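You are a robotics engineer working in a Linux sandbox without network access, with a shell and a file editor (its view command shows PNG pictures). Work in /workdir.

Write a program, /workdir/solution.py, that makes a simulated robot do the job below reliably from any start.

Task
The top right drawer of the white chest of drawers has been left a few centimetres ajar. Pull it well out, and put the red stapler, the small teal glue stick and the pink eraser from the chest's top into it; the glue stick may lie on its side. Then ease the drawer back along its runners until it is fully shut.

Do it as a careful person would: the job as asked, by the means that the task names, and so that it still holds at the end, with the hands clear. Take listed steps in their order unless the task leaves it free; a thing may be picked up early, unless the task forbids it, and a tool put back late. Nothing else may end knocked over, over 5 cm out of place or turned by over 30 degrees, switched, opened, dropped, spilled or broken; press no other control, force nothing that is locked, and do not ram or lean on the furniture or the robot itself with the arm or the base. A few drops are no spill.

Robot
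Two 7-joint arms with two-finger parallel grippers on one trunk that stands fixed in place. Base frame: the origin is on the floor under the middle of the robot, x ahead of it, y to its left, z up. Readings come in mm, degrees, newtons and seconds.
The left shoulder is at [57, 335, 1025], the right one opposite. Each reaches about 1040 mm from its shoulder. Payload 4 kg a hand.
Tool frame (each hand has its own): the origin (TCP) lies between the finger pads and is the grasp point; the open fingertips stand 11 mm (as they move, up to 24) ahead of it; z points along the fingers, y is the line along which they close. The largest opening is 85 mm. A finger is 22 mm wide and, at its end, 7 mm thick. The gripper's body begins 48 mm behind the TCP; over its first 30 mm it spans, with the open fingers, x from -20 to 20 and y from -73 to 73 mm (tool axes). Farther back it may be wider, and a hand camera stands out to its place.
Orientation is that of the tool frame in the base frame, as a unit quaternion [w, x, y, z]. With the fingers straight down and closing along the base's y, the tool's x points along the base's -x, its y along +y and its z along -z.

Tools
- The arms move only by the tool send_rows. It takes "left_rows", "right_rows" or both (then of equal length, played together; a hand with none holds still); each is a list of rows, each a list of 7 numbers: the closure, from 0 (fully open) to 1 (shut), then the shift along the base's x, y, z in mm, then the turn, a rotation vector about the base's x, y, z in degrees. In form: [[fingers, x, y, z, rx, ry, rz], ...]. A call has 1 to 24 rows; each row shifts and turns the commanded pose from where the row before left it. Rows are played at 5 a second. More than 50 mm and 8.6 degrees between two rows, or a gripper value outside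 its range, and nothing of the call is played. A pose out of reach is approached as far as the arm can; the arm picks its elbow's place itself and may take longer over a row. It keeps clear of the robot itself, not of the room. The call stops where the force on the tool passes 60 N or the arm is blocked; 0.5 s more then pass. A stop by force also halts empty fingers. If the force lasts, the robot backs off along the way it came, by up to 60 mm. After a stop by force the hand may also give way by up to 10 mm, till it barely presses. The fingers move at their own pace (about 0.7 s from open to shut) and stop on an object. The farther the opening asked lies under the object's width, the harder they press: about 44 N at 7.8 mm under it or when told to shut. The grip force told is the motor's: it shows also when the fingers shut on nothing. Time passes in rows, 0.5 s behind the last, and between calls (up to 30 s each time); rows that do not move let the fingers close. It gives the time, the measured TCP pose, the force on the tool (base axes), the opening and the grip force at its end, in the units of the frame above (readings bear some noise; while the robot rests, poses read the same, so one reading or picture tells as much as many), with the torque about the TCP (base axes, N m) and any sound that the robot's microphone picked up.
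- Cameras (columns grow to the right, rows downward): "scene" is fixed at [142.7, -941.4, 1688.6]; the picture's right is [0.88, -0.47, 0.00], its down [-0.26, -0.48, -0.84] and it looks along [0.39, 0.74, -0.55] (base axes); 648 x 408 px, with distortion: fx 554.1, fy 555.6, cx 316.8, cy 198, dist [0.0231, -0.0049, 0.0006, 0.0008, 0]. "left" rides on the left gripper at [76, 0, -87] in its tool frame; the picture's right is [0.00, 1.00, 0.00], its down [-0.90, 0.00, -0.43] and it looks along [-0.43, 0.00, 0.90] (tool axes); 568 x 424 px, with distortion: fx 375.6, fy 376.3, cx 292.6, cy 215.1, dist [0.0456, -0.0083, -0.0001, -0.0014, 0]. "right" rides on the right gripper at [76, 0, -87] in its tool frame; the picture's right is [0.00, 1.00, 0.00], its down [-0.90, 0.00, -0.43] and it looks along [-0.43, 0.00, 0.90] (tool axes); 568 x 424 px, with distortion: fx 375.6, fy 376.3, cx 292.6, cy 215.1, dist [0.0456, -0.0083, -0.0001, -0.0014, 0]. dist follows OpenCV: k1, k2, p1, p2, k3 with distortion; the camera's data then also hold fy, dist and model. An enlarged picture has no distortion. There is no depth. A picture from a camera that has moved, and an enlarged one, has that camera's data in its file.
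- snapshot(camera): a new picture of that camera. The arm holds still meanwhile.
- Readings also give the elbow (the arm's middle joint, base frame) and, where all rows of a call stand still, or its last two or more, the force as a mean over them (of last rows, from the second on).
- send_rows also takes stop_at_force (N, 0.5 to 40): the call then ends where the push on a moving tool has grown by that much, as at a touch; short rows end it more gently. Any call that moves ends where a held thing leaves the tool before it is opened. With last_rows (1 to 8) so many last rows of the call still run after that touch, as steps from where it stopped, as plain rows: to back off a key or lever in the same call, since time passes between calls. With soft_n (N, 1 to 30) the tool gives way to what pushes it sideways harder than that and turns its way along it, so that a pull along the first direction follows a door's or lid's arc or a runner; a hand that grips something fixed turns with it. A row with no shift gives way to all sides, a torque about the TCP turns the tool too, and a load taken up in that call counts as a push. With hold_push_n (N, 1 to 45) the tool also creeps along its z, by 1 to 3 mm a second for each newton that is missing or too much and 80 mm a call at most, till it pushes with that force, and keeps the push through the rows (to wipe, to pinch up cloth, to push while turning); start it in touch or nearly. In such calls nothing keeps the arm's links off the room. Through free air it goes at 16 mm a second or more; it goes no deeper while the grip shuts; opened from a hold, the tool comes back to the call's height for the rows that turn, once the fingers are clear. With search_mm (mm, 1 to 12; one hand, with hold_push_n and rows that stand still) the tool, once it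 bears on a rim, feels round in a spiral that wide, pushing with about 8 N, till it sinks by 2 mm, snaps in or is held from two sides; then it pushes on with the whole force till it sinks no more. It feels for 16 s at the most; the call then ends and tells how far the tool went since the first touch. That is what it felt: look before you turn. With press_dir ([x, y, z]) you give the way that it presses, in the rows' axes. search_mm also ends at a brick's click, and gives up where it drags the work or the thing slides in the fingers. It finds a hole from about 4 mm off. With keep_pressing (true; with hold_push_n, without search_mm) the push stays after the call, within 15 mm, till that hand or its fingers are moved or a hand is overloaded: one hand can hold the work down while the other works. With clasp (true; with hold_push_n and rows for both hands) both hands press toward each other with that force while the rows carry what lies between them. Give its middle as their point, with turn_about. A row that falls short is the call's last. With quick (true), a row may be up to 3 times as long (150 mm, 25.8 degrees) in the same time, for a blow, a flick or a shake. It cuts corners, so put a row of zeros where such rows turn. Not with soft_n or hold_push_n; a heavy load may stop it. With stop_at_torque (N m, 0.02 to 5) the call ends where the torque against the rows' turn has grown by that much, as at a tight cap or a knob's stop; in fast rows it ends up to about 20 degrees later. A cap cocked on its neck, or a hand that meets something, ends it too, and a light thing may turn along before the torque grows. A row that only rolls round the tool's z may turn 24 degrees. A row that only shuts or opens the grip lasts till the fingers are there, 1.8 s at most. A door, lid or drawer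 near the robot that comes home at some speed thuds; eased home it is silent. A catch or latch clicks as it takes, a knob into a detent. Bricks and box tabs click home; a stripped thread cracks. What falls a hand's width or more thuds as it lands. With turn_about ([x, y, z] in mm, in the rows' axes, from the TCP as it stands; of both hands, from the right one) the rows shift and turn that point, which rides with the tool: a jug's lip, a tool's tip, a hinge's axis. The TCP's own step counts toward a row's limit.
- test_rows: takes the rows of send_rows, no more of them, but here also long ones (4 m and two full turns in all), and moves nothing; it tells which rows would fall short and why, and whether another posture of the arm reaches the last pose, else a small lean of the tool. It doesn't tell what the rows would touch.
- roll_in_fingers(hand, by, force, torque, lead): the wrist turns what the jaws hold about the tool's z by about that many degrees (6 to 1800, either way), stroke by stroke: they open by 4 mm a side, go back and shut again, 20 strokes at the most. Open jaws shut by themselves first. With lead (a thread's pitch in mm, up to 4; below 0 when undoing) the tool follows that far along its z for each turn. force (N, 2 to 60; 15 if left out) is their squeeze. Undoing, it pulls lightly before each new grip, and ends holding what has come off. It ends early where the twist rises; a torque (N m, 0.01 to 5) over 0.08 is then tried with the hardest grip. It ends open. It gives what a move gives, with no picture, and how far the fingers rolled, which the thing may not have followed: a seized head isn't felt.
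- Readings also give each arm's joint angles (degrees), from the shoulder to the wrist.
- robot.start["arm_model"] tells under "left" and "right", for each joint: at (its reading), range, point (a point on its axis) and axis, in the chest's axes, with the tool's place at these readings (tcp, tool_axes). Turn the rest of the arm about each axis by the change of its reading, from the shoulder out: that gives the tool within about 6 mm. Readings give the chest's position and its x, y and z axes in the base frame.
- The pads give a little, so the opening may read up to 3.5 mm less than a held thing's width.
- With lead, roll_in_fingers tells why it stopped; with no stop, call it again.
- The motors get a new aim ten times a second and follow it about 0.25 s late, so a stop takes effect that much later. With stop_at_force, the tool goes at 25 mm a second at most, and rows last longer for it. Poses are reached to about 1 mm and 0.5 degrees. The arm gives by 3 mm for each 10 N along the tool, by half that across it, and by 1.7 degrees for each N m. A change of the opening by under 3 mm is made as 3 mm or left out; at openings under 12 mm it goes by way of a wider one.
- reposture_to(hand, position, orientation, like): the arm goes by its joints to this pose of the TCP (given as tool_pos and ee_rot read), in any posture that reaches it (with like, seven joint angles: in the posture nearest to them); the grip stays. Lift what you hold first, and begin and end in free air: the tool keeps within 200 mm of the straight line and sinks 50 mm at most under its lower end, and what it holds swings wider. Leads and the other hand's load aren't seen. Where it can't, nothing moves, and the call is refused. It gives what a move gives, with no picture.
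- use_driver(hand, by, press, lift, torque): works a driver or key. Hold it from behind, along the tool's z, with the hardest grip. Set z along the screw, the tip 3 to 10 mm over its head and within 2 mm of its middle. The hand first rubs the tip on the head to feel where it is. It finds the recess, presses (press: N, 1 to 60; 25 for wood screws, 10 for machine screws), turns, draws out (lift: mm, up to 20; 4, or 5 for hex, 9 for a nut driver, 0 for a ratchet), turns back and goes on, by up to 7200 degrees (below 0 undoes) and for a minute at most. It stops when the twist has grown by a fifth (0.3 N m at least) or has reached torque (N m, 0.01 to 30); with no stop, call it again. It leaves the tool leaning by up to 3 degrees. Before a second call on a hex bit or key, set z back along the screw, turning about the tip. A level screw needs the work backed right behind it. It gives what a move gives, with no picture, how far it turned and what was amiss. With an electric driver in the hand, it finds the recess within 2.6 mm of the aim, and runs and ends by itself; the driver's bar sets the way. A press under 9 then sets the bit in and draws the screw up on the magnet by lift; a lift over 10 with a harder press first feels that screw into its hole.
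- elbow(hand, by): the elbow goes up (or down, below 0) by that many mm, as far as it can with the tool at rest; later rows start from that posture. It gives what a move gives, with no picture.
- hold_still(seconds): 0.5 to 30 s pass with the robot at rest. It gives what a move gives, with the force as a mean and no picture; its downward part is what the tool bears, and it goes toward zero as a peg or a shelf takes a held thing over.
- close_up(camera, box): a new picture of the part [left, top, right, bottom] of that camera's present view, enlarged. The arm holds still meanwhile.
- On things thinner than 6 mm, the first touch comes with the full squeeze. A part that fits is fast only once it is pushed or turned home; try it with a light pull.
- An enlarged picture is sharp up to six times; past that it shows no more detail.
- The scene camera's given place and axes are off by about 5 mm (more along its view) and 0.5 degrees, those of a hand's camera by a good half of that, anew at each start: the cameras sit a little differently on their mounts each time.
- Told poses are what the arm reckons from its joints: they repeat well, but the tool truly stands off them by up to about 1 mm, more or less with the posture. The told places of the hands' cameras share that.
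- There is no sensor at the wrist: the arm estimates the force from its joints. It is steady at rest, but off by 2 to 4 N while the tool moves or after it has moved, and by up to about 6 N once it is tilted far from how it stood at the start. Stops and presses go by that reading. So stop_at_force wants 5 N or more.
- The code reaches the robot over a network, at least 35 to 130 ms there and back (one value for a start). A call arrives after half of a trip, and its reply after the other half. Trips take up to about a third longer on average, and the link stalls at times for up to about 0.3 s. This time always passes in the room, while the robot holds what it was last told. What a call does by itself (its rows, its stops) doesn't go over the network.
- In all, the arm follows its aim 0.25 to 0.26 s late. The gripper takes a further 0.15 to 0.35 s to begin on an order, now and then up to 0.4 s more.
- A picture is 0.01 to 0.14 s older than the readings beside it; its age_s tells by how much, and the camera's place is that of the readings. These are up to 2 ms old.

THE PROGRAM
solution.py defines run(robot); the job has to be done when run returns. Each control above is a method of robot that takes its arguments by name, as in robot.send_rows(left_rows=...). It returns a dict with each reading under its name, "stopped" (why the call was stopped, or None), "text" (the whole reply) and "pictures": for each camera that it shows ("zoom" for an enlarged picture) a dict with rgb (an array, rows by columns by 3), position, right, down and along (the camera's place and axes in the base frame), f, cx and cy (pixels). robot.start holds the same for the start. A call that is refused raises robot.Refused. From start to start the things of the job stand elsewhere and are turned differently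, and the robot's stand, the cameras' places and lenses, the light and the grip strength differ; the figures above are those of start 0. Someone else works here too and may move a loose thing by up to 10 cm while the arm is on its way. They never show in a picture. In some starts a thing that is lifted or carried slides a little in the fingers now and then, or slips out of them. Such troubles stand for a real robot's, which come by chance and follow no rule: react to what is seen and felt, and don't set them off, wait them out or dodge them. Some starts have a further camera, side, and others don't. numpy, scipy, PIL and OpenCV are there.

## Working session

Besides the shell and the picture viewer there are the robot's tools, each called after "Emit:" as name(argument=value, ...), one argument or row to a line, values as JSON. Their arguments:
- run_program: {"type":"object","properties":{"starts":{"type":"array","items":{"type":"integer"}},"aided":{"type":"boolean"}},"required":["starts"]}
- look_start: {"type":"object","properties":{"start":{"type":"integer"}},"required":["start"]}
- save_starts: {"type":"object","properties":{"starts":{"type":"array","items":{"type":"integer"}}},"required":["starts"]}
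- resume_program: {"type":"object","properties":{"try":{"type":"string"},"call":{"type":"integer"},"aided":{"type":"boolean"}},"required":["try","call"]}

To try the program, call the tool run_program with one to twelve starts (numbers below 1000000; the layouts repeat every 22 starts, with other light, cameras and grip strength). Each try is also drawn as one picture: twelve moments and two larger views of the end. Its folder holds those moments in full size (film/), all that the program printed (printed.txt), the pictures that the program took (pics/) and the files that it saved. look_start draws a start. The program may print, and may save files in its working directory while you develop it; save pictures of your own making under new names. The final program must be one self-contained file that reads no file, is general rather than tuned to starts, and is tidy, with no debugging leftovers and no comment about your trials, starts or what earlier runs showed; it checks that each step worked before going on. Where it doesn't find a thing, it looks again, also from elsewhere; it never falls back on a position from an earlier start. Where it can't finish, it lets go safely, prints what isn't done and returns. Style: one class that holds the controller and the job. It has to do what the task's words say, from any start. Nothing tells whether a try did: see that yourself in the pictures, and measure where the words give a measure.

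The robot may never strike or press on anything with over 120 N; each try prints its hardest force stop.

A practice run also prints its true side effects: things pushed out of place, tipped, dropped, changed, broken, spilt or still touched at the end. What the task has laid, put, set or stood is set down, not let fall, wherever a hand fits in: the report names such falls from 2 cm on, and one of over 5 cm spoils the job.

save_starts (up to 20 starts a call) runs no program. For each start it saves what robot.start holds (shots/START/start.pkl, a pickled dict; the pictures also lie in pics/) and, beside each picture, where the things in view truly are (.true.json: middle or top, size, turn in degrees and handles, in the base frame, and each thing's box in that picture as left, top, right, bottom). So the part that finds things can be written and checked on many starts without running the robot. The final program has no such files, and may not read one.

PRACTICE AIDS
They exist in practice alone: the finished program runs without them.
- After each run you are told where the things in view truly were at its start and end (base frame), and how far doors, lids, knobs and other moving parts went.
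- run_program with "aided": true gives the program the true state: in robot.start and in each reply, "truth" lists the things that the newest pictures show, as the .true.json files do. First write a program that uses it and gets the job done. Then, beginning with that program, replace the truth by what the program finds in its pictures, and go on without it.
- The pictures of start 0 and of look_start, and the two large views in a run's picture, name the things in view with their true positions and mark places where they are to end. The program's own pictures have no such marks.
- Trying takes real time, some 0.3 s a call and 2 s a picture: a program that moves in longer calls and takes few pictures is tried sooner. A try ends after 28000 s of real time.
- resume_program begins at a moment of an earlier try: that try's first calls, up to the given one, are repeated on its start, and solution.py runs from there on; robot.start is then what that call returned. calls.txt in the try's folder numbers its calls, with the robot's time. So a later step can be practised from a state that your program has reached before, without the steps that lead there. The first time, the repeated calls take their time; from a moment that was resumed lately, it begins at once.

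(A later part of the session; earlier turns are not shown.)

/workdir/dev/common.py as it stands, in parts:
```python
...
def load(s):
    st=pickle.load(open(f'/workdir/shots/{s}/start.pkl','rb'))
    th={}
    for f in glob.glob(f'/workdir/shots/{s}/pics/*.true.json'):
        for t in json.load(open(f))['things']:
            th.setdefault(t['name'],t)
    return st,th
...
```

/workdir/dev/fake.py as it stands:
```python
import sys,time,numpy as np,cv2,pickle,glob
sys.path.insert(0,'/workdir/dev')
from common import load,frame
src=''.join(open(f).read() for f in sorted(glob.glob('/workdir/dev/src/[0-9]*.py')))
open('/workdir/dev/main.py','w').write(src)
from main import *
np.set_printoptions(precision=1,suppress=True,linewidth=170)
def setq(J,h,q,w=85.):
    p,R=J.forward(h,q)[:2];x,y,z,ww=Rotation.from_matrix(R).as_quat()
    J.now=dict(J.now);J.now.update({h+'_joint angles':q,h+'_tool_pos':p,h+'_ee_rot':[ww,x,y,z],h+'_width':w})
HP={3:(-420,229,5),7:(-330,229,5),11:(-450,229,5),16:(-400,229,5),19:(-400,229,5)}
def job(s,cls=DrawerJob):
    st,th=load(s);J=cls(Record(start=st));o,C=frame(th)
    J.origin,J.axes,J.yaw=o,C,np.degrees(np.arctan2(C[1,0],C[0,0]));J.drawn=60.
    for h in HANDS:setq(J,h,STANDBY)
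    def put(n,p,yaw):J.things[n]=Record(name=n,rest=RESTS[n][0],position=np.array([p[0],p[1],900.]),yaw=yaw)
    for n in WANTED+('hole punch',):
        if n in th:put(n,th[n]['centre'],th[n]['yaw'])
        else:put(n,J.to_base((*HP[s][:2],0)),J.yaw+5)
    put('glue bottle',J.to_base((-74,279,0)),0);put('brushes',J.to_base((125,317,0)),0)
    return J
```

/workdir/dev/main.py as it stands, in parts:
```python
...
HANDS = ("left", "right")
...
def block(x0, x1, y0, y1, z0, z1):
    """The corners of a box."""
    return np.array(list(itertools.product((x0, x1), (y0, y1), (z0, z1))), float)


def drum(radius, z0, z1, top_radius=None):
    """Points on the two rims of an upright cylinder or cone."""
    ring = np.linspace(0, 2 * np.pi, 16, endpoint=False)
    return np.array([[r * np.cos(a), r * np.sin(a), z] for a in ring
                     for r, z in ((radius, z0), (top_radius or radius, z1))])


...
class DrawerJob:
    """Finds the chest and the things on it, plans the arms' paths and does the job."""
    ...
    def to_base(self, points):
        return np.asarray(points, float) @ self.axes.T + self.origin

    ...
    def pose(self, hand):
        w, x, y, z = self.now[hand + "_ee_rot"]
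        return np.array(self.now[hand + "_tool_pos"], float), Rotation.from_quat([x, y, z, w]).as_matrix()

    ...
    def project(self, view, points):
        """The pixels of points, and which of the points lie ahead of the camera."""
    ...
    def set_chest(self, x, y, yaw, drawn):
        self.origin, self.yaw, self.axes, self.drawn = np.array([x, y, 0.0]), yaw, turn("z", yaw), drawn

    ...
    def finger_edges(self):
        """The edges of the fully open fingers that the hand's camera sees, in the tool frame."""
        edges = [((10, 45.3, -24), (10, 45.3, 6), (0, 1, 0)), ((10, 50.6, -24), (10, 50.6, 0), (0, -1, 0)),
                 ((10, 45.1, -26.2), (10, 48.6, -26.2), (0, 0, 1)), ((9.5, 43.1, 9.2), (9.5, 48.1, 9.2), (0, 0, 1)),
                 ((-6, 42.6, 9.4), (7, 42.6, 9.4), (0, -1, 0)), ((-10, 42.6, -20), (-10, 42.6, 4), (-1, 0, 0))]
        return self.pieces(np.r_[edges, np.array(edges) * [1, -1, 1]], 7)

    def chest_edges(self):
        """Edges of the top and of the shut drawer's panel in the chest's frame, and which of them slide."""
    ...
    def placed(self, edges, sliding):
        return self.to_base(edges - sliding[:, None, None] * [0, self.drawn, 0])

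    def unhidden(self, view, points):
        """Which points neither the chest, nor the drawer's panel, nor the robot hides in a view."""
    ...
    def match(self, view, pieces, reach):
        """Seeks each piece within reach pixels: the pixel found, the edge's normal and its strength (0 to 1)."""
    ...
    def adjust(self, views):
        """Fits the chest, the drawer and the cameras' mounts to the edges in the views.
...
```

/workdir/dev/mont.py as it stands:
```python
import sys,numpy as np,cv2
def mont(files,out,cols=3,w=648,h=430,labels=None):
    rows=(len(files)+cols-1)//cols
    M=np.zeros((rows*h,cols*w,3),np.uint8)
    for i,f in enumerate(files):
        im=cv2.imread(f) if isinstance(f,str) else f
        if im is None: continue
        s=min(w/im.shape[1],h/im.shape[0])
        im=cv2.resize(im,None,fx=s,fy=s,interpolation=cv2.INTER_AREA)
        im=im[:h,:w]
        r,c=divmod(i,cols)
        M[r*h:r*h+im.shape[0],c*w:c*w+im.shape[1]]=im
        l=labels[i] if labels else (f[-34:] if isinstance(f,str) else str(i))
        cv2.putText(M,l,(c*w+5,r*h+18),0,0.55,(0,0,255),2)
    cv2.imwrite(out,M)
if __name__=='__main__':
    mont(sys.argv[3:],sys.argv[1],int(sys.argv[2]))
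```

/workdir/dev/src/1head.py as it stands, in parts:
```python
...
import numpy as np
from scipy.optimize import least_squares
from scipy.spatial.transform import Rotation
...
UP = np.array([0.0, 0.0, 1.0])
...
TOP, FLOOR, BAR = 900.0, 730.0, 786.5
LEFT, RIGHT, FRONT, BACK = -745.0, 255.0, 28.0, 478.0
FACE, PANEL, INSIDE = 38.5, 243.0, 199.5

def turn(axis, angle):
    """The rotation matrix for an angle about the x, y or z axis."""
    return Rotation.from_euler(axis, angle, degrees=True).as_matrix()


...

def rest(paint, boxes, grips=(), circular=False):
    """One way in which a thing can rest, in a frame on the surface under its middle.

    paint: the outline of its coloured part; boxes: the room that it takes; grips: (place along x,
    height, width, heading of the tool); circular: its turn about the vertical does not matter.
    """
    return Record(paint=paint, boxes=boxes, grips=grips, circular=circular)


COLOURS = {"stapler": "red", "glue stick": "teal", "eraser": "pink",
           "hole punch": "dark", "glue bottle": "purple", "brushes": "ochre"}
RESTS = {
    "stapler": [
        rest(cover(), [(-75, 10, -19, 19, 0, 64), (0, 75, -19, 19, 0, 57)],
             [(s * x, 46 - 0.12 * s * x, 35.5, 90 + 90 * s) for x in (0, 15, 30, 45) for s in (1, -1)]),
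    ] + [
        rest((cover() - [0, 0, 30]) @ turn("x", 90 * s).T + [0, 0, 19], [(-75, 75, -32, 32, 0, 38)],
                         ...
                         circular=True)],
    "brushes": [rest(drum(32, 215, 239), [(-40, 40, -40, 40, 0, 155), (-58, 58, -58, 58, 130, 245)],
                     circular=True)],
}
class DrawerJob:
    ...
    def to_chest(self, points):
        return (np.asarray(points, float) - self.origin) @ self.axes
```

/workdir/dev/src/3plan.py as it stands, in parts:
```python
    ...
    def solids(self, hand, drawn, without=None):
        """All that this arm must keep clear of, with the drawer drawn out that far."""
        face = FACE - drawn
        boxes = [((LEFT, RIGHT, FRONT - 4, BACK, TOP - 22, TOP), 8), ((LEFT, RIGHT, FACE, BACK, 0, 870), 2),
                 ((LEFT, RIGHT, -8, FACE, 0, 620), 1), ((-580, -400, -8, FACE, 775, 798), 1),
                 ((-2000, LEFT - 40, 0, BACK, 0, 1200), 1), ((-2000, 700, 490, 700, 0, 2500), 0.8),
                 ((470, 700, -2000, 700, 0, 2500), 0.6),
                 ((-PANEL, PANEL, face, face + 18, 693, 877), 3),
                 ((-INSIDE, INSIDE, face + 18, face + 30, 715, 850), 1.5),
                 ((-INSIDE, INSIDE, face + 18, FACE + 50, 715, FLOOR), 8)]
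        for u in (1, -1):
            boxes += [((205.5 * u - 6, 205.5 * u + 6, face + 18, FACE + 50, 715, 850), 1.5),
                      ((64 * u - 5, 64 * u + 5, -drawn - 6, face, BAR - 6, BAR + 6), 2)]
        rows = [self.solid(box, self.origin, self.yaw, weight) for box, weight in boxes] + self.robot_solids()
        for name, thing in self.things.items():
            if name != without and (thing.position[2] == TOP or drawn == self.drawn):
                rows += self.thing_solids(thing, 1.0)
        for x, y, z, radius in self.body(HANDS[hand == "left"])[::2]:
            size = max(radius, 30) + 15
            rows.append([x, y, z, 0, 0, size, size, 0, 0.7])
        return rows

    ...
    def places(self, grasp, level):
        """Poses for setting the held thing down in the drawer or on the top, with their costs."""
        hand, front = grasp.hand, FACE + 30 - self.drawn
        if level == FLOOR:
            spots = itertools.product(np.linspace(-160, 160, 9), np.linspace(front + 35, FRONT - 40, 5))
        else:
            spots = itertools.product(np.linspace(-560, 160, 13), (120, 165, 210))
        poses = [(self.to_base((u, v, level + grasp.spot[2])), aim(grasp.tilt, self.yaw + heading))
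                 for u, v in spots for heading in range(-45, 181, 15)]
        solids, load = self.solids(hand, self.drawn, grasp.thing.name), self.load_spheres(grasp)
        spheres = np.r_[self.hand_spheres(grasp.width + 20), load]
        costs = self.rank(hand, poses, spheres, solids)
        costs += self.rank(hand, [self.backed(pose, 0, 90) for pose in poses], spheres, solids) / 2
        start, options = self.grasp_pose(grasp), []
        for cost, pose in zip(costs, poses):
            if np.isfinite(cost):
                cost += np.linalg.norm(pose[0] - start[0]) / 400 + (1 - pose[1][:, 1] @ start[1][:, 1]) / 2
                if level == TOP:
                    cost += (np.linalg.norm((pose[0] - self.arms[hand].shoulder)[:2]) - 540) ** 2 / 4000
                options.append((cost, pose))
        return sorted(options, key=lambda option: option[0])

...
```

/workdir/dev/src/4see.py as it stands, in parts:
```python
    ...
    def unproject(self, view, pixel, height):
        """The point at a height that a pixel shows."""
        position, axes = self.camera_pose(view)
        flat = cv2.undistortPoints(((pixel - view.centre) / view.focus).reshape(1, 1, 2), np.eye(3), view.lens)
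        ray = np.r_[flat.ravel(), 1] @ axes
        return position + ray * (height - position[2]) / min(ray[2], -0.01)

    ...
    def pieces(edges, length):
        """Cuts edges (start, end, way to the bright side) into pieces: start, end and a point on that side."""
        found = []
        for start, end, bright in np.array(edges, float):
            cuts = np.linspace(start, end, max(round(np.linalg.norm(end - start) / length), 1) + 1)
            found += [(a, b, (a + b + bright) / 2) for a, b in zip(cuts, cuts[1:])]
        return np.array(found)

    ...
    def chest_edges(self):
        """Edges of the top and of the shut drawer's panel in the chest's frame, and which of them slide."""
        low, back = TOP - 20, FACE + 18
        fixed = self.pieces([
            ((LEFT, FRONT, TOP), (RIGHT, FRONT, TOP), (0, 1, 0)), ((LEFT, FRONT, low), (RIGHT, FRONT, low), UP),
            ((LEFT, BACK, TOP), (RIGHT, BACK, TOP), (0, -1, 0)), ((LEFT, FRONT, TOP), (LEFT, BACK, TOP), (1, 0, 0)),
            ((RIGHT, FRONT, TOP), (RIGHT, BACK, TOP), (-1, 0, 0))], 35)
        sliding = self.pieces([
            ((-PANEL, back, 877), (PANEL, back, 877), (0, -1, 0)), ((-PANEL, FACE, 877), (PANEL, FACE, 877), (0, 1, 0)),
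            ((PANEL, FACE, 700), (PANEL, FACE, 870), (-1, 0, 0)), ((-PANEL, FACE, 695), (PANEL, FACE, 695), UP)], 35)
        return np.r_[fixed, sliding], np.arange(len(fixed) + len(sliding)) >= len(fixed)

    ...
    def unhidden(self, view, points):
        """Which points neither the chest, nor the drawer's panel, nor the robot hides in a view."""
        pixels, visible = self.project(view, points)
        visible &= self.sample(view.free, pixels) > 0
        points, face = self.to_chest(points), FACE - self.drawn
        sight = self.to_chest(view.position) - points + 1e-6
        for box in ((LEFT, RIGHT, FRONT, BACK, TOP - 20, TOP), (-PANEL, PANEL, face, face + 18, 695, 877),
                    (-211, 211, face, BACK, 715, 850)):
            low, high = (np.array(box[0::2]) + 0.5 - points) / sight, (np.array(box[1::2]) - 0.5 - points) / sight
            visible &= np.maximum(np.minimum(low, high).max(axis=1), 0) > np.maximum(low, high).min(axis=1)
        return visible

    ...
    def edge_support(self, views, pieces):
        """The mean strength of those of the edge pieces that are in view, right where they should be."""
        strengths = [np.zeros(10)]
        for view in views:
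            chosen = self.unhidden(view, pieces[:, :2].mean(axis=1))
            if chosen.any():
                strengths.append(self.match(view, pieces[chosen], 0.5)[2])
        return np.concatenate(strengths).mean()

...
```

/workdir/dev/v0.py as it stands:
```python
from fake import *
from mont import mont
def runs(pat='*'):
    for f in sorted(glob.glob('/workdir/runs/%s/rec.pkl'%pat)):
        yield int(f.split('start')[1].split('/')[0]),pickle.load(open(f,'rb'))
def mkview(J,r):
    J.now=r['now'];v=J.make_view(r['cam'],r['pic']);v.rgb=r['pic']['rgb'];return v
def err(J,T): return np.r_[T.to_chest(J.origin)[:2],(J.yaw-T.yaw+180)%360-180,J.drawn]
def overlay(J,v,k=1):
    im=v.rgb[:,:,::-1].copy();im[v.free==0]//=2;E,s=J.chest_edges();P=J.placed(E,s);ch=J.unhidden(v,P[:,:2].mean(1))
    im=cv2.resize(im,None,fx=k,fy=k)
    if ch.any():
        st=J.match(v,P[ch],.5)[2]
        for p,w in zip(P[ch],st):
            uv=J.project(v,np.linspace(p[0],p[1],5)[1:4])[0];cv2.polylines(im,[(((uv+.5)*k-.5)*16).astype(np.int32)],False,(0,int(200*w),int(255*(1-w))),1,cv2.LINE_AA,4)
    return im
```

View /workdir/dev/m1.png

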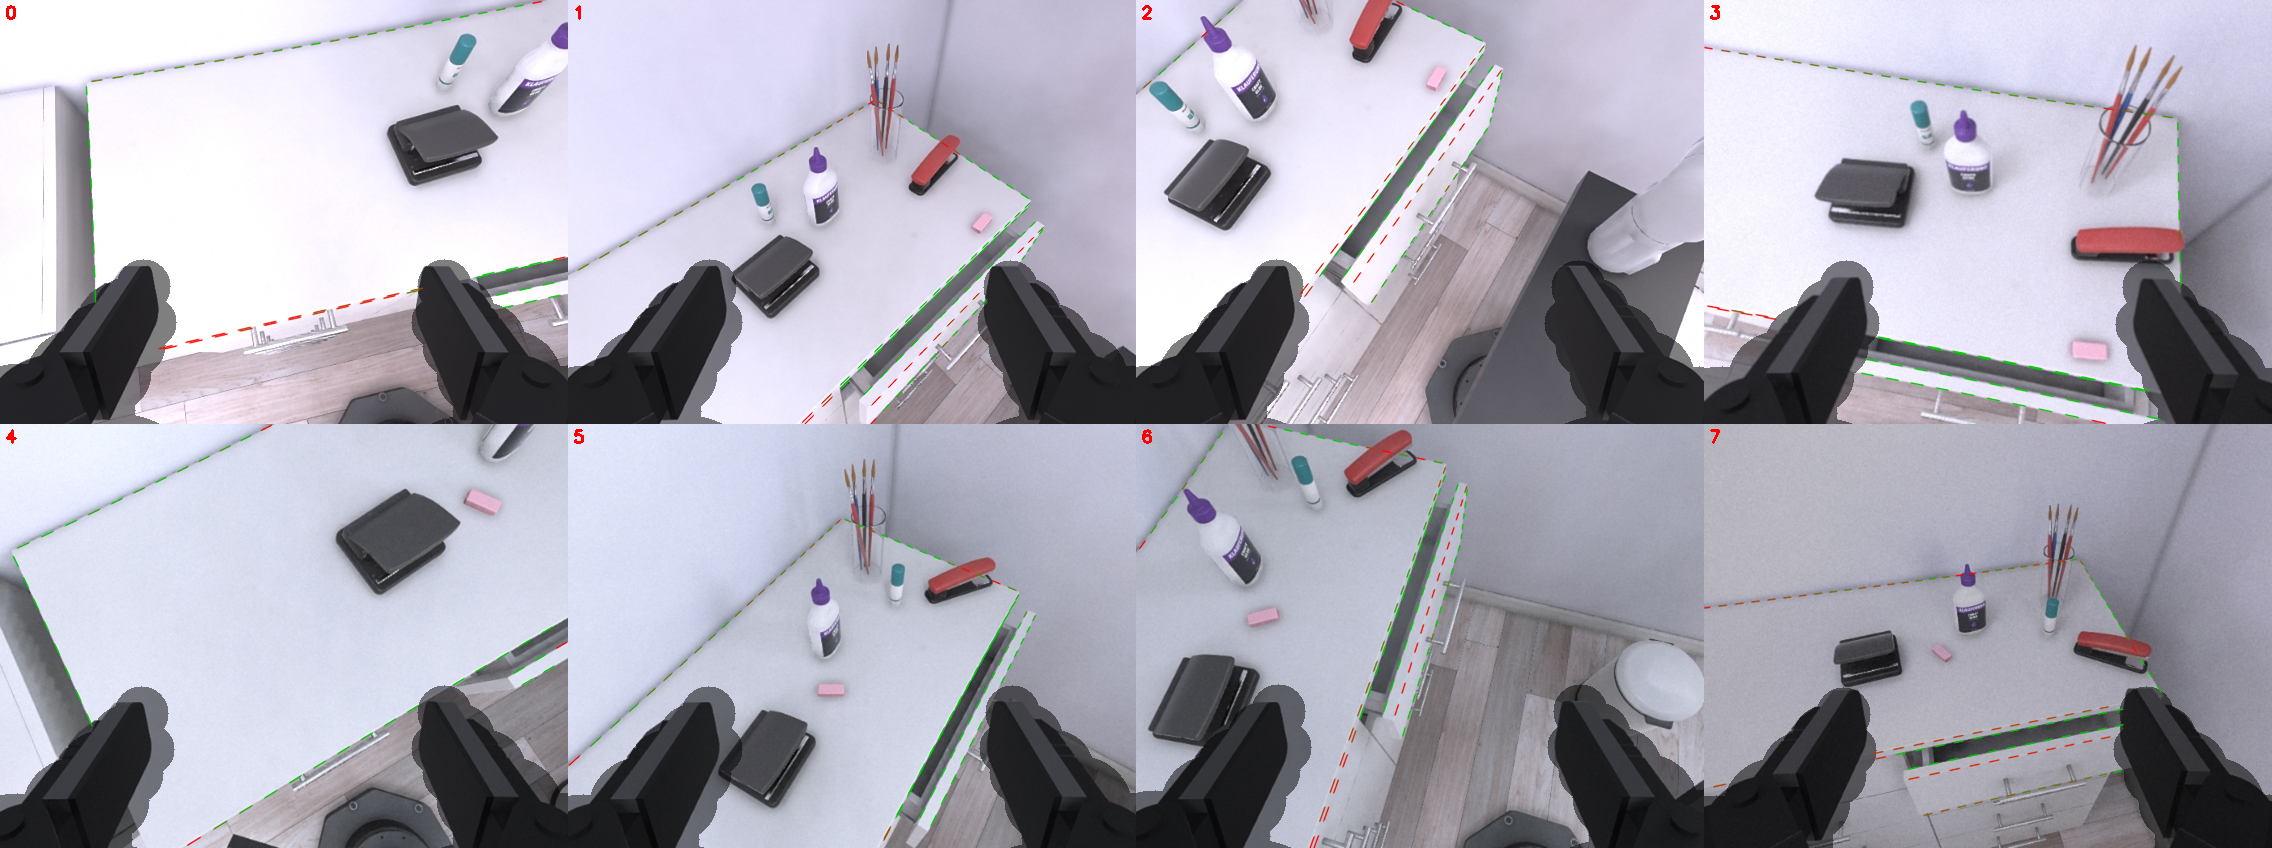

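```bash
cd /workdir/dev; cat > v3.py <<'E'
from v0 import *
np.set_printoptions(precision=2)
# per-edge offsets: joint fit over runs, chest xy fixed to the truth
data=[]
for s,R in runs():
    T=job(s);st,th=load(s);J=DrawerJob(Record(start=st))
    idx=[i for i,r in enumerate(R) if r['tag'] in('survey','standby','near','away') and r['cam'] in HANDS]
    V=[mkview(J,R[i]) for i in idx];D=[R[i]['th']['top right craft chest drawer']['now'] for i in idx]
    J.set_chest(*T.origin[:2],T.yaw,60);J.adjust([v for v,d in zip(V,D) if d==60])
    E,sl=J.chest_edges();M=[];fg=J.finger_edges();o=J.origin.copy()
    for v,d in zip(V,D):
        J.drawn=d-2.1;P=J.placed(E,sl);ch=J.unhidden(v,P[:,:2].mean(1))
        if ch.any():M.append((v,d,ch,J.match(v,P[ch],3)))
        if v.fingers:
            own=fg@v.fingers[1].T+v.fingers[0];M.append((v,None,own[:,:2].mean(1),J.match(v,own,4)))
    data.append((J,T,M))
mid=E[:,:2].mean(1);dirn=(E[:,1]-E[:,0]);
ids=np.zeros(len(E),int);k=0
for i in range(1,len(E)):
    if np.linalg.norm(E[i,0]-E[i-1,1])>1e-6 or abs(np.dot(dirn[i],dirn[i-1]))<1e-6:k+=1
    ids[i]=k
K=k+1;print(K)
def res(x,split=False):
    off=x[:3*K].reshape(K,3);out=[off.ravel()/4];lab=[np.full(3*K,-1)]
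    for n,(J,T,M) in enumerate(data):
        y=x[3*K+15*n:3*K+15*n+15];J.set_chest(T.origin[0]+y[0],T.origin[1]+y[1],T.yaw+y[2],60);J.mounts.update(left=y[3:9],right=y[9:15])
        out.append(y/([.4,.4,1]+[2,2,3,.3,.3,.3]*2));lab.append(np.full(15,-1))
        for v,d,ch,(f,nn,w) in M:
            P=ch if d is None else J.to_base(mid[ch]+off[ids[ch]]-sl[ch,None]*[0,d,0])
            out.append(w*np.sum((J.project(v,P)[0]-f)*nn,1)/.6);lab.append(np.full(len(w),-2) if d is None else np.where(w>.5,ids[ch],-3))
    return (np.concatenate(out),np.concatenate(lab)) if split else np.concatenate(out)
x=least_squares(res,np.zeros(3*K+15*len(data)),loss='cauchy',max_nfev=30).x
r,l=res(x,True)
for k in range(K):print(k,E[ids==k][0,0],E[ids==k][-1,1],x[3*k:3*k+3],(l==k).sum(),'%.2f'%np.median(abs(r[l==k])))
print(x[3*K:].reshape(-1,15))
E
export OMP_NUM_THREADS=1 OPENBLAS_NUM_THREADS=1; python v3.py
```

```text
9
0 [-745.   28.  900.] [255.  28. 900.] [ 0.08 -3.36 -8.11] 877 0.44
1 [-745.   28.  880.] [255.  28. 880.] [-0.09 -1.96  0.1 ] 870 0.30
2 [-745.  478.  900.] [255. 478. 900.] [ 0.24 -4.73  0.95] 883 0.21
3 [-745.   28.  900.] [-745.  478.  900.] [-0.95 -0.06 -2.71] 128 0.18
4 [255.  28. 900.] [255. 478. 900.] [ 1.14  0.03 -0.89] 497 0.22
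5 [-243.    56.5  877. ] [243.   56.5 877. ] [ 0.13 -0.75 -0.89] 525 0.29
6 [-243.    38.5  877. ] [243.   38.5 877. ] [ 0.11 -0.93 -1.79] 274 0.33
7 [243.   38.5 700. ] [243.   38.5 870. ] [-0.01 -0.16 -0.  ] 92 0.22
8 [-243.    38.5  695. ] [243.   38.5 695. ] [ 0.79 -0.67  4.82] 309 0.33
[[-0.08  0.35 -0.07 -0.03 -0.83 -0.97  0.1  -0.16  0.25  2.03  2.65 -2.54 -0.18  0.34 -0.17]
 [-0.14  0.08  0.06  2.    2.94 -2.36  0.    0.02  0.02 -1.24  0.16  2.04 -0.04  0.12 -0.19]
 [ 0.39 -0.06  0.03  3.08  1.08 -2.49  0.09 -0.16 -0.18  1.05  2.66  0.08  0.12 -0.24 -0.14]
 [ 0.72 -0.08  0.03  0.17  0.5  -1.62  0.15 -0.24 -0.13 -2.79 -1.01  0.38  0.22 -0.   -0.03]
 [-0.47 -0.1  -0.09  2.84  0.62  2.19 -0.02 -0.02  0.11  0.37  4.1  -4.79  0.27  0.27  0.19]]
```

```bash
cd /workdir/dev; python - <<'E'
import re
p='src/1head.py';s=open(p).read()
s=s.replace("LEFT, RIGHT, FRONT, BACK = -745.0, 255.0, 28.0, 478.0\nFACE, PANEL, INSIDE = 38.5, 243.0, 199.5","LEFT, RIGHT, FRONT, BACK = -745.5, 255.5, 26.0, 475.0\nFACE, PANEL, INSIDE = 38.0, 243.0, 199.5")
s=s.replace("import least_squares","import least_squares, minimize")
open(p,'w').write(s)
p='src/3plan.py';s=open(p).read()
s=s.replace("FRONT - 4, BACK, TOP - 22","FRONT - 2, BACK, TOP - 22").replace("FRONT - 40, 5)","FRONT - 38, 5)")
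open(p,'w').write(s)
p='src/4see.py';s=open(p).read()
a=s.index('        low, back = TOP - 20');b=s.index('        return np.r_[fixed, sliding]')
s=s[:a]+'''        bevel, low, far, back = TOP - 6, TOP - 20, BACK - 1, FACE + 18
        fixed = self.pieces([
            ((LEFT, FRONT, bevel), (RIGHT, FRONT, bevel), UP), ((LEFT, FRONT, low), (RIGHT, FRONT, low), UP),
            ((LEFT, far, TOP), (RIGHT, far, TOP), (0, -1, 0)), ((LEFT, FRONT, TOP), (LEFT, far, TOP), (1, 0, 0)),
            ((RIGHT, FRONT, TOP), (RIGHT, far, TOP), (-1, 0, 0))], 35)
        sliding = self.pieces([
            ((-PANEL, back, 876), (PANEL, back, 876), (0, -1, 0)), ((-PANEL, FACE, 875), (PANEL, FACE, 875), (0, 1, 0)),
            ((PANEL, FACE, 705), (PANEL, FACE, 870), (-1, 0, 0)), ((-PANEL, FACE, 700), (PANEL, FACE, 700), UP)], 35)
'''+s[b:]
s=s.replace("(-PANEL, PANEL, face, face + 18, 695, 877),","(-PANEL, PANEL, face, face + 18, 700, 875),")
s=s.replace("strengths = [np.zeros(10)]","strengths = [np.zeros(25)]")
open(p,'w').write(s)
E
cat > src/5things.py <<'E'
    # ---- Finding the things ----

    def outline(self, view, thing):
        """The pixels of the corners of a thing's coloured part, or None if it is not ahead of the camera."""
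        pixels, ahead = self.project(view, thing.position + thing.rest.paint @ turn("z", thing.yaw).T)
        return cv2.convexHull(pixels.astype(np.float32))[:, 0] if ahead.all() else None

    def coverage(self, view, thing):
        """How many pixels within a thing's outline have its colour, and how many the robot leaves free."""
        hull = self.outline(view, thing)
        if hull is None:
            return 0.0, 0.0
        size = view.free.shape[::-1]
        (x0, y0), (x1, y1) = np.clip([hull.min(axis=0) - 1, hull.max(axis=0) + 2], 0, size).astype(int)
        if x0 == x1 or y0 == y1:
            return 0.0, 0.0
        inside = np.zeros((y1 - y0, x1 - x0), np.uint8)
        cv2.fillConvexPoly(inside, (16 * (hull - (x0, y0))).astype(np.int32), 255, cv2.LINE_AA, 4)
        inside = inside * view.free[y0:y1, x0:x1] / 255
        return np.sum(inside * view.masks[COLOURS[thing.name]][y0:y1, x0:x1]), inside.sum()

    def evidence(self, views, thing):
        """How well the views bear out a thing's pose. In any one of them it may be hidden."""
        coloured, free = np.array([self.coverage(view, thing) for view in views]).T
        return np.sum(np.maximum(coloured - thing.rest.fill * free, -0.2 * thing.rest.fill * free))

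    def supported(self, thing):
        """Whether a thing stands over the top or, on the drawer's level, in the open part of the drawer."""
        u, v, level = self.to_chest(thing.position)
        if level == TOP:
            return LEFT - 10 < u < RIGHT + 10 and FRONT - 10 < v < BACK + 10
        return abs(u) < INSIDE + 10 and FACE + 20 - self.drawn < v < FRONT + 60

    def candidates(self, views, name):
        """Rough poses of a thing, from the largest patches of its colour."""
        for view in views:
            mask = view.masks[COLOURS[name]] & (view.free > 0)
            joined = cv2.morphologyEx(mask.astype(np.uint8), cv2.MORPH_CLOSE, np.ones((9, 9)))
            _, _, stats, centres = cv2.connectedComponentsWithStats(joined)
            patches = [centre for area, centre in sorted(zip(stats[1:, 4], centres[1:].tolist()))[-6:] if area > 30]
            for centre, way, level in itertools.product(patches, RESTS[name], (TOP, FLOOR)):
                middle = way.paint.mean(axis=0)
                point = self.unproject(view, np.array(centre), level + middle[2])
                poses = [Record(name=name, rest=way, yaw=yaw, position=np.r_[(point - turn("z", yaw) @ middle)[:2], level])
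                         for yaw in range(0, 1 if way.circular else 360, 20)]
                if self.supported(poses[0]) and self.unhidden(view, point[None])[0]:
                    poses.sort(key=lambda thing: -self.evidence([view], thing))
                    yield from poses[:3]

    def refine(self, views, thing):
        """The pose near that of a thing which the views bear out best."""
        def posed(change):
            return Record(name=thing.name, rest=thing.rest, yaw=thing.yaw + change[2] * (not thing.rest.circular),
                          position=thing.position + [change[0], change[1], 0])

        options = {"initial_simplex": np.r_[[[-3, -3, -3]], 6 * np.eye(3)], "xatol": 0.3, "fatol": np.inf}
        return posed(minimize(lambda change: -self.evidence(views, posed(change)), np.zeros(3),
                              method="Nelder-Mead", options=options).x)

    def locate(self, views, name):
        """A thing's pose from these views, or None if none of them shows enough of it."""
        rough = sorted(self.candidates(views, name), key=lambda thing: -self.evidence(views, thing))
        kinds = {}
        for thing in rough:
            kinds.setdefault((id(thing.rest), thing.position[2], thing.yaw // 90), thing)
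        poses = [self.refine(views, thing) for thing in list(kinds.values())[:6]]
        best = max(filter(self.supported, poses), key=lambda thing: self.evidence(views, thing), default=None)
        return best

E
python - <<'E'
p='/workdir/dev/src/1head.py';s=open(p).read()
s=s.replace("def rest(paint, boxes, grips=(), circular=False):","def rest(paint, boxes, grips=(), circular=False, fill=0.5):")
s=s.replace("grips=grips, circular=circular)","grips=grips, circular=circular, fill=fill)")
s=s.replace("""(-58, 58, -58, 58, 130, 245)],
                     circular=True)""","""(-58, 58, -58, 58, 130, 245)],
                     circular=True, fill=0.1)""")
open(p,'w').write(s)
E
cat >> v0.py <<'E'
def fitted(s,R):
    T=job(s);st,th=load(s);J=DrawerJob(Record(start=st))
    V=[mkview(J,r) for r in R[:7] if r['tag'] in('survey','standby') and r['cam'] in HANDS]
    J.set_chest(*T.origin[:2],T.yaw,60);sup=J.adjust(V);return J,T,sup
def groups(R):
    G=[]
    for r in R:
        if r['cam'] not in HANDS:continue
        if G and r['tag']=='survey' and G[-1][-1]['tag'] in('survey',):G[-1].append(r)
        else:G.append([r])
    return G
def terr(J,t,th):
    if t is None:return '%s'%'none'
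    if t.name=='glue bottle':return '%s'%(J.to_chest(t.position)[:2]-(-74,279)).round()
    if t.name=='brushes':return '%s'%(J.to_chest(t.position)[:2]-(125,317)).round()
    if t.name not in th:return 'at %s'%J.to_chest(t.position).round()
    g=th[t.name];per=180 if t.name=='eraser' else 360
    k=[i for i,w in enumerate(RESTS[t.name]) if w is t.rest][0]
    lev='' if (g['centre'][2]>880)==(t.position[2]==TOP) else 'LEVEL'
    return '%s%s%s %s'%('REST%d'%k if k else '',lev,(t.position[:2]-g['centre'][:2]).round(),'' if t.rest.circular else '%.0f'%((t.yaw-g['yaw']+per/2)%per-per/2))
def draw(J,v,things,k=1):
    im=v.rgb[:,:,::-1].copy();im=cv2.resize(im,None,fx=k,fy=k)
    for t in things:
        if t is None:continue
        h=J.outline(v,t)
        if h is not None:cv2.polylines(im,[(((h+.5)*k-.5)*16).astype(np.int32)],True,(0,255,0),1,cv2.LINE_AA,4)
    return im
E
cat > v4.py <<'E'
from v0 import *
np.set_printoptions(precision=1)
for s,R in runs():
    J,T,sup=fitted(s,R);print('==',s,'%.2f'%sup,err(J,T))
    for g in groups(R):
        if len(g)<3:continue
        V=[mkview(J,r) for r in g];th=g[-1]['th'];J.drawn=th['top right craft chest drawer']['now'];t=time.time()
        F={n:J.locate(V,n) for n in RESTS}
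        print(len(g),J.drawn,' | '.join(n[:7]+' '+terr(J,f,th) for n,f in F.items()),'%.1fs'%(time.time()-t))
        if s==8 and J.drawn==60:mont([draw(J,v,F.values(),2) for v in V],'m1.png',2,1136,848)
E
export OMP_NUM_THREADS=1 OPENBLAS_NUM_THREADS=1; python v4.py
```

```text
== 0 0.63 [ 0.4 -0.8 -0.1 59.4]
3 60.0 stapler [-4.  1.] 1 | glue st [1. 1.]  | eraser [ 1. -1.] -2 | hole pu [ 1. -0.] 2 | glue bo [-1.  0.] | brushes none 0.7s
3 291.4 stapler [-4.  2.] 1 | glue st [-0. -0.]  | eraser [ 1. -0.] -2 | hole pu [1. 0.] 2 | glue bo [-1.  1.] | brushes none 0.7s
3 291.4 stapler none | glue st none | eraser REST1LEVEL[622. 260.] 76 | hole pu [ 0. -0.] 2 | glue bo [-1. -0.] | brushes none 0.4s
== 1 0.70 [ 0.5 -1.1  0.  59.5]
4 60.0 stapler none | glue st none | eraser [-0. -1.] 1 | hole pu none | glue bo none | brushes none 0.4s
5 224.8 stapler REST1LEVEL[-35.  -8.] 175 | glue st REST1LEVEL[-51.  38.] 132 | eraser REST1LEVEL[ 1. 41.] 2 | hole pu [-344. -231.] -80 | glue bo none | brushes none 1.0s
== 10 0.62 [ 1.9 -1.4 -0.1 59.6]
4 60.0 stapler REST1[ 6. -8.] 163 | glue st [ 1. -3.]  | eraser REST1[-1. -1.] -0 | hole pu [ 1. -0.] -1 | glue bo [-1.  0.] | brushes none 0.8s
5 300.8 stapler none | glue st none | eraser none | hole pu [1. 1.] 0 | glue bo [-1.  1.] | brushes none 0.9s
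4 0.0 stapler none | glue st none | eraser REST1LEVEL[327.  33.] -12 | hole pu [ 1. -1.] -1 | glue bo [-1. -0.] | brushes none 0.7s
== 17 0.68 [ 1.4 -0.7 -0.  59.9]
4 60.0 stapler none | glue st none | eraser none | hole pu none | glue bo none | brushes none 0.2s
5 300.6 stapler REST1LEVEL[-73.  -3.] 174 | glue st REST1LEVEL[-31.  49.] 86 | eraser REST1LEVEL[-54. -23.] -3 | hole pu [ 140. -688.] -58 | glue bo none | brushes none 0.9s
4 -0.0 stapler none | glue st none | eraser none | hole pu none | glue bo none | brushes none 0.1s
== 8 0.68 [ 1.1 -1.9 -0.2 59.8]
4 60.0 stapler REST1[  7. -10.] -2 | glue st [ 0. -2.]  | eraser REST1[-2. -1.] 0 | hole pu [-0. -2.] -1 | glue bo [-1. -0.] | brushes none 0.9s
5 298.5 stapler none | glue st none | eraser none | hole pu [1. 1.] 0 | glue bo [-0.  1.] | brushes none 0.8s
4 -0.0 stapler none | glue st none | eraser REST1LEVEL[ 269. -108.] -31 | hole pu [-0. -1.] -0 | glue bo [-1.  0.] | brushes none 0.6s
```

View /workdir/dev/m1.png

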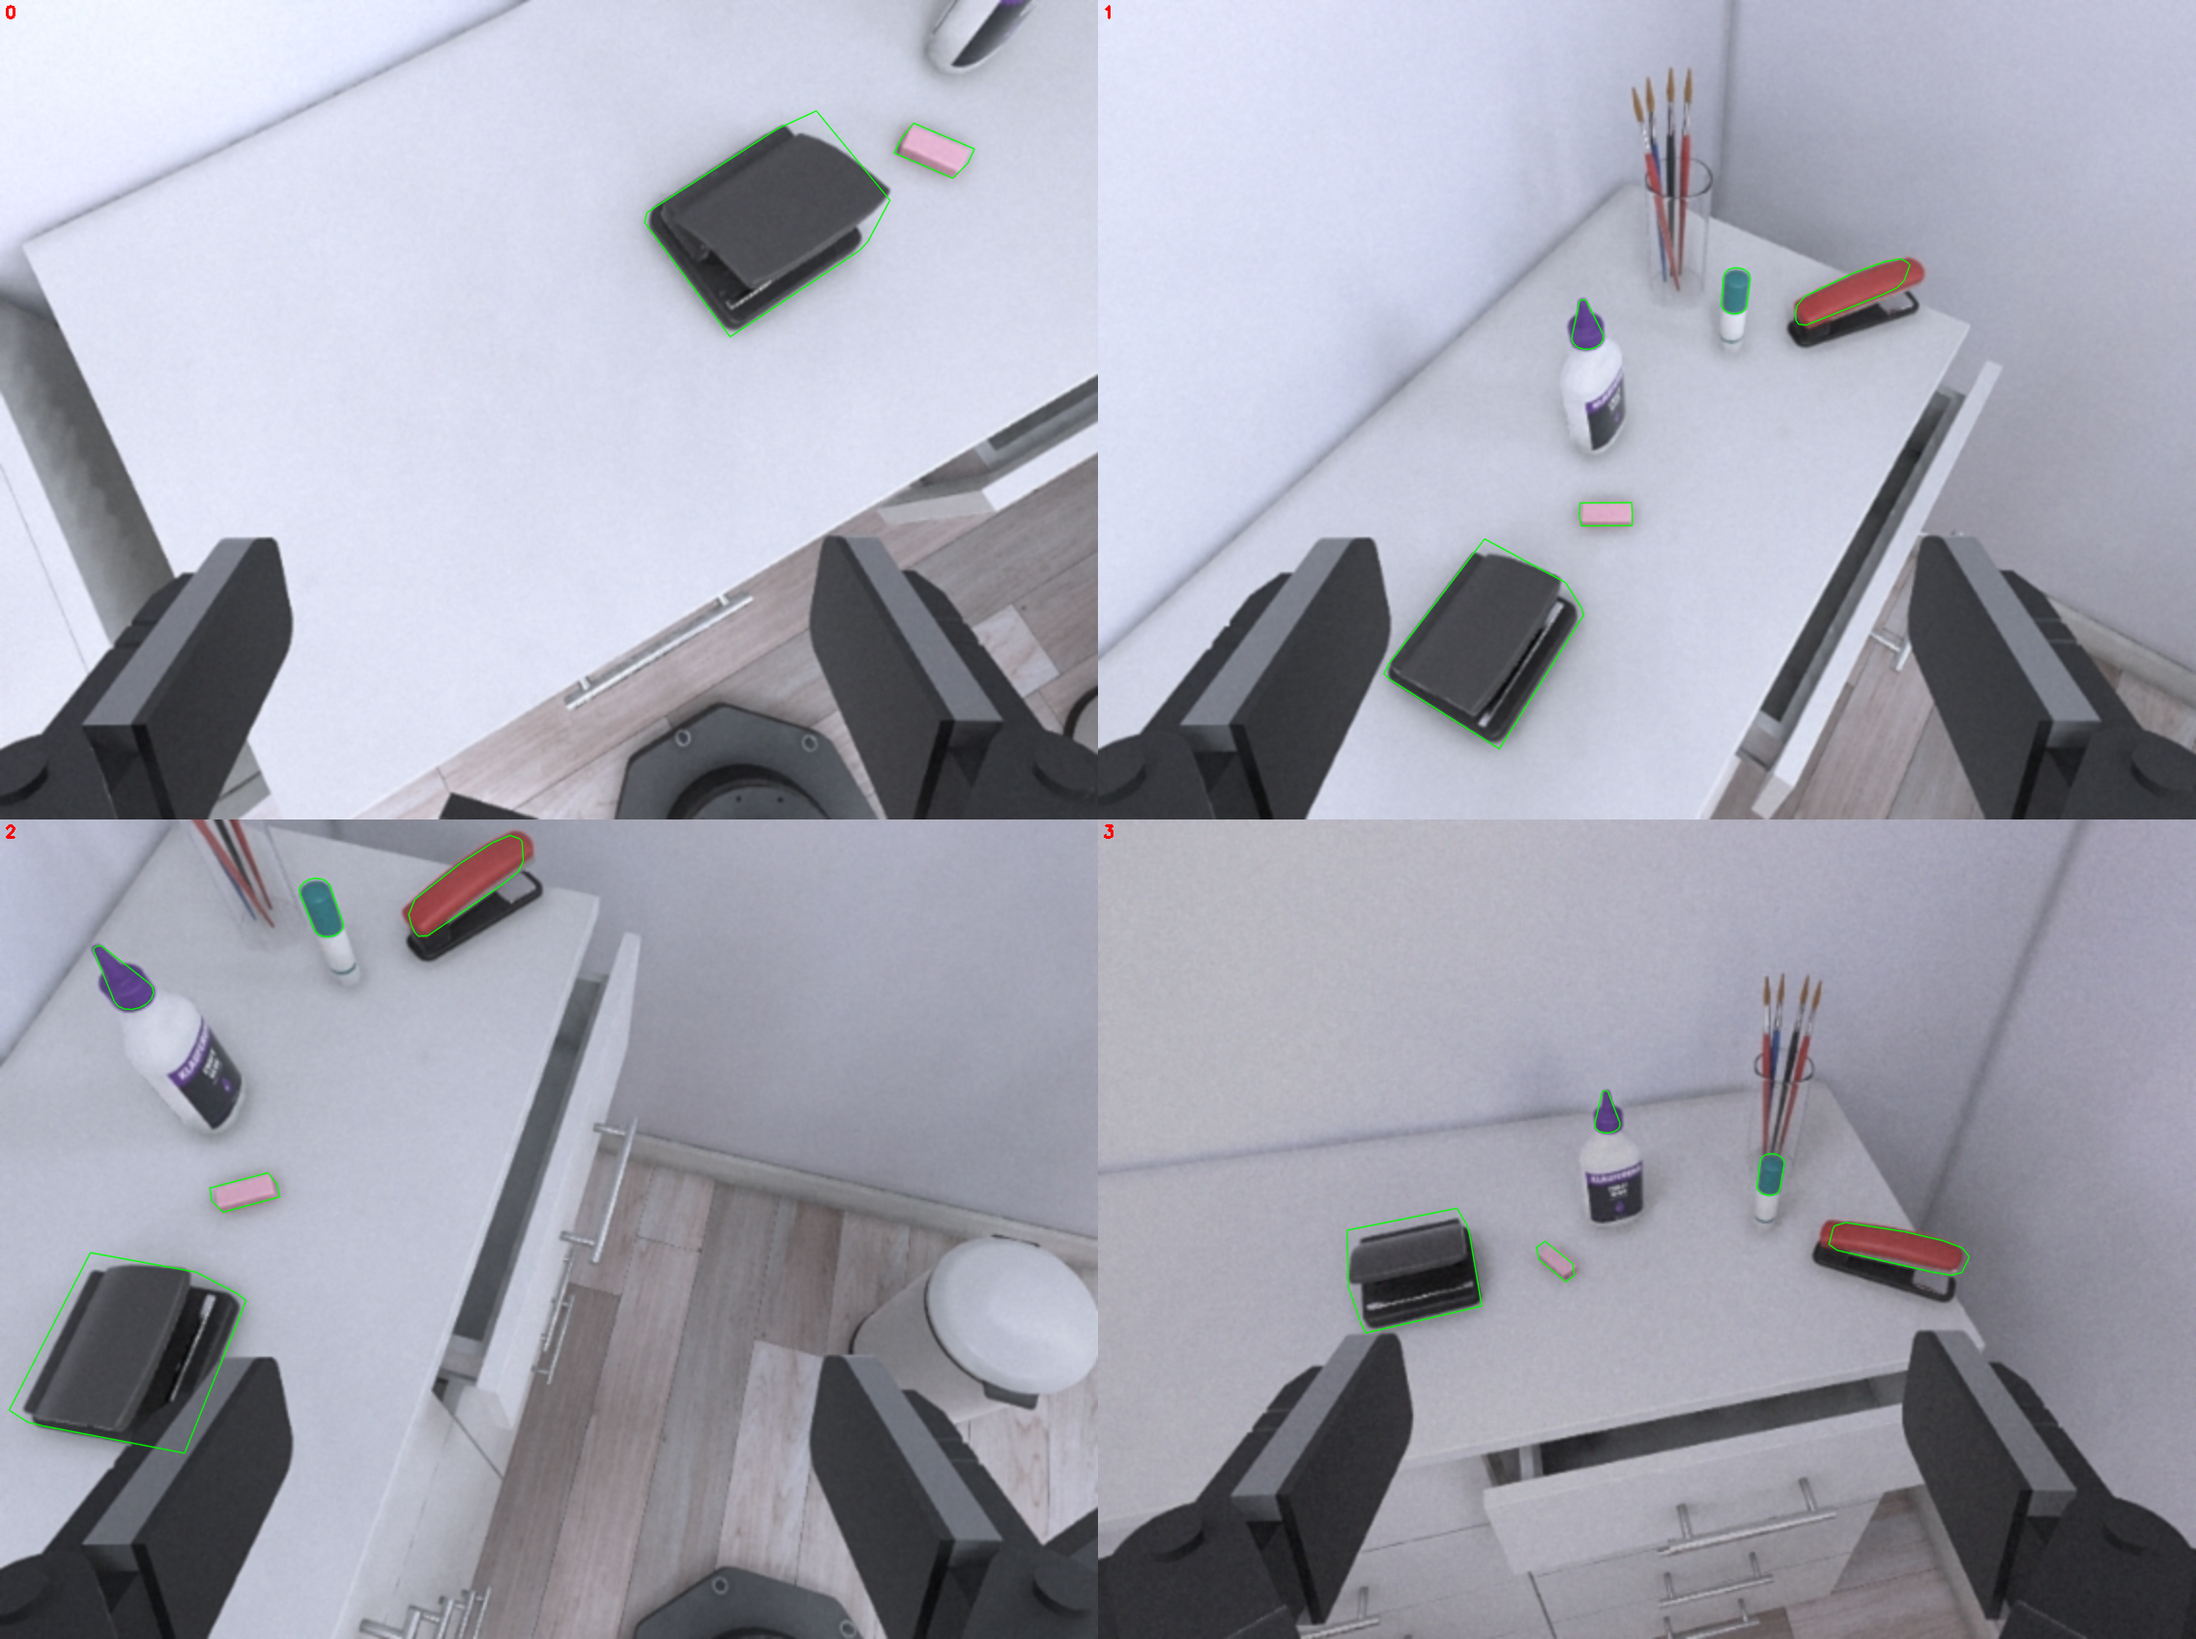

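```bash
cd /workdir/dev; python - <<'E'
p='src/5things.py';s=open(p).read()
s=s.replace("""        u, v, level = self.to_chest(thing.position)
        if level == TOP:""","""        u, v, _ = self.to_chest(thing.position)
        if thing.position[2] == TOP:""")
open(p,'w').write(s)
E
cat > v5.py <<'E'
from v0 import *
np.set_printoptions(precision=1)
D={n:[] for n in RESTS}
for s,R in runs():
    J,T,sup=fitted(s,R)
    for r in R:
        if r['cam'] not in HANDS:continue
        v=mkview(J,r);tr={t['name']:t for t in r['truth']}
        for n in RESTS:
            if n in tr and tr[n]['centre'][2]>880:p,y=np.r_[tr[n]['centre'][:2],900],tr[n]['yaw']
            elif n=='glue bottle':p,y=J.to_base((-74,279,900)),0
            elif n=='brushes':p,y=J.to_base((125,317,900)),0
            else:continue
            t=Record(name=n,rest=RESTS[n][0],position=p,yaw=y);c,f=J.coverage(v,t)
            if f>50 and c>(.55 if n!='brushes' else -1)*f:D[n].append((J,v,t,f))
def cov(x):
    x=x.reshape(-1,5);return np.array([[a,s*y,z] for a,half,low,high,bev in x for s in(1,-1) for y,z in((half,low),(half,high-bev),(half-bev*1.3,high))])
M={'stapler':(cov,np.array([(-71,11,52,60,4),(-62,17,49,63,4),(-40,18,46,64,4),(0,18,41,60,4),(60,17,33,48,4),(72,12,33,43,4)],float).ravel()),
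 'glue stick':(lambda x:np.r_[drum(x[0],x[1],x[2]-2),drum(x[0]-2,x[1],x[2])],np.array([12.5,60,97.])),
 'eraser':(lambda x:block(-x[0],x[0],-x[1],x[1],x[3],x[2]),np.array([22.5,10,12,0.])),
 'glue bottle':(lambda x:np.r_[drum(x[0],x[1],x[2]),drum(2,x[2],x[3])],np.array([14,135,152,178.])),
 'hole punch':(lambda x:np.r_[block(-x[0],x[0],-x[1],x[2],0,x[3]),block(-x[4],x[4],-x[5],-x[5],15,x[6]),block(-x[4],x[4],x[7],x[7],15,x[8])],np.array([56,50,50,12,52,45,72,35,40.]))}
for n,(f,x) in M.items():
    data=D[n][::max(1,len(D[n])//40)]
    def sc(x):
        w=rest(f(x),[]);return np.mean([J.evidence([v],Record(name=n,rest=w,position=t.position,yaw=t.yaw))/a for J,v,t,a in data])
    b=s0=sc(x)
    for st in(3,3,2,1,1):
        for i in range(len(x)):
            for sg in(1,-1):
                while 1:
                    y=x.copy();y[i]+=sg*st;c=sc(y)
                    if c>b+1e-4:x,b=y,c
                    else:break
    print(n,len(data),'%.3f %.3f'%(s0,b),x.reshape(-1,5) if n=='stapler' else x)
ims=[]
for J,v,t,a in D['brushes'][::9][:10]:
    h=J.outline(v,t);c=h.mean(0).astype(int);im=draw(J,v,[t]);im[v.masks['ochre']]=(255,0,0);ims.append(cv2.getRectSubPix(im,(110,110),(float(c[0]),float(c[1]+15))))
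mont(ims,'m1.png',5,275,275)
E
export OMP_NUM_THREADS=1 OPENBLAS_NUM_THREADS=1; python v5.py
```

```text
stapler 38 0.337 0.396 [[-65.  13.  49.  56.   4.]
 [-32.  17.  49.  57.   4.]
 [-28.   9.  46.  64.   4.]
 [ -9.  12.  41.  60.   4.]
 [ 55.  17.  36.  39.   4.]
 [ 70.  13.  30.  43.   4.]]
glue stick 42 0.252 0.311 [10.5 61.  97. ]
eraser 50 0.350 0.380 [22.5 10.  11.   6. ]
glue bottle 54 0.326 0.407 [ 12. 134. 146. 170.]
hole punch 6 0.392 0.397 [57. 50. 50. 22. 55. 42. 72. 29. 40.]
```

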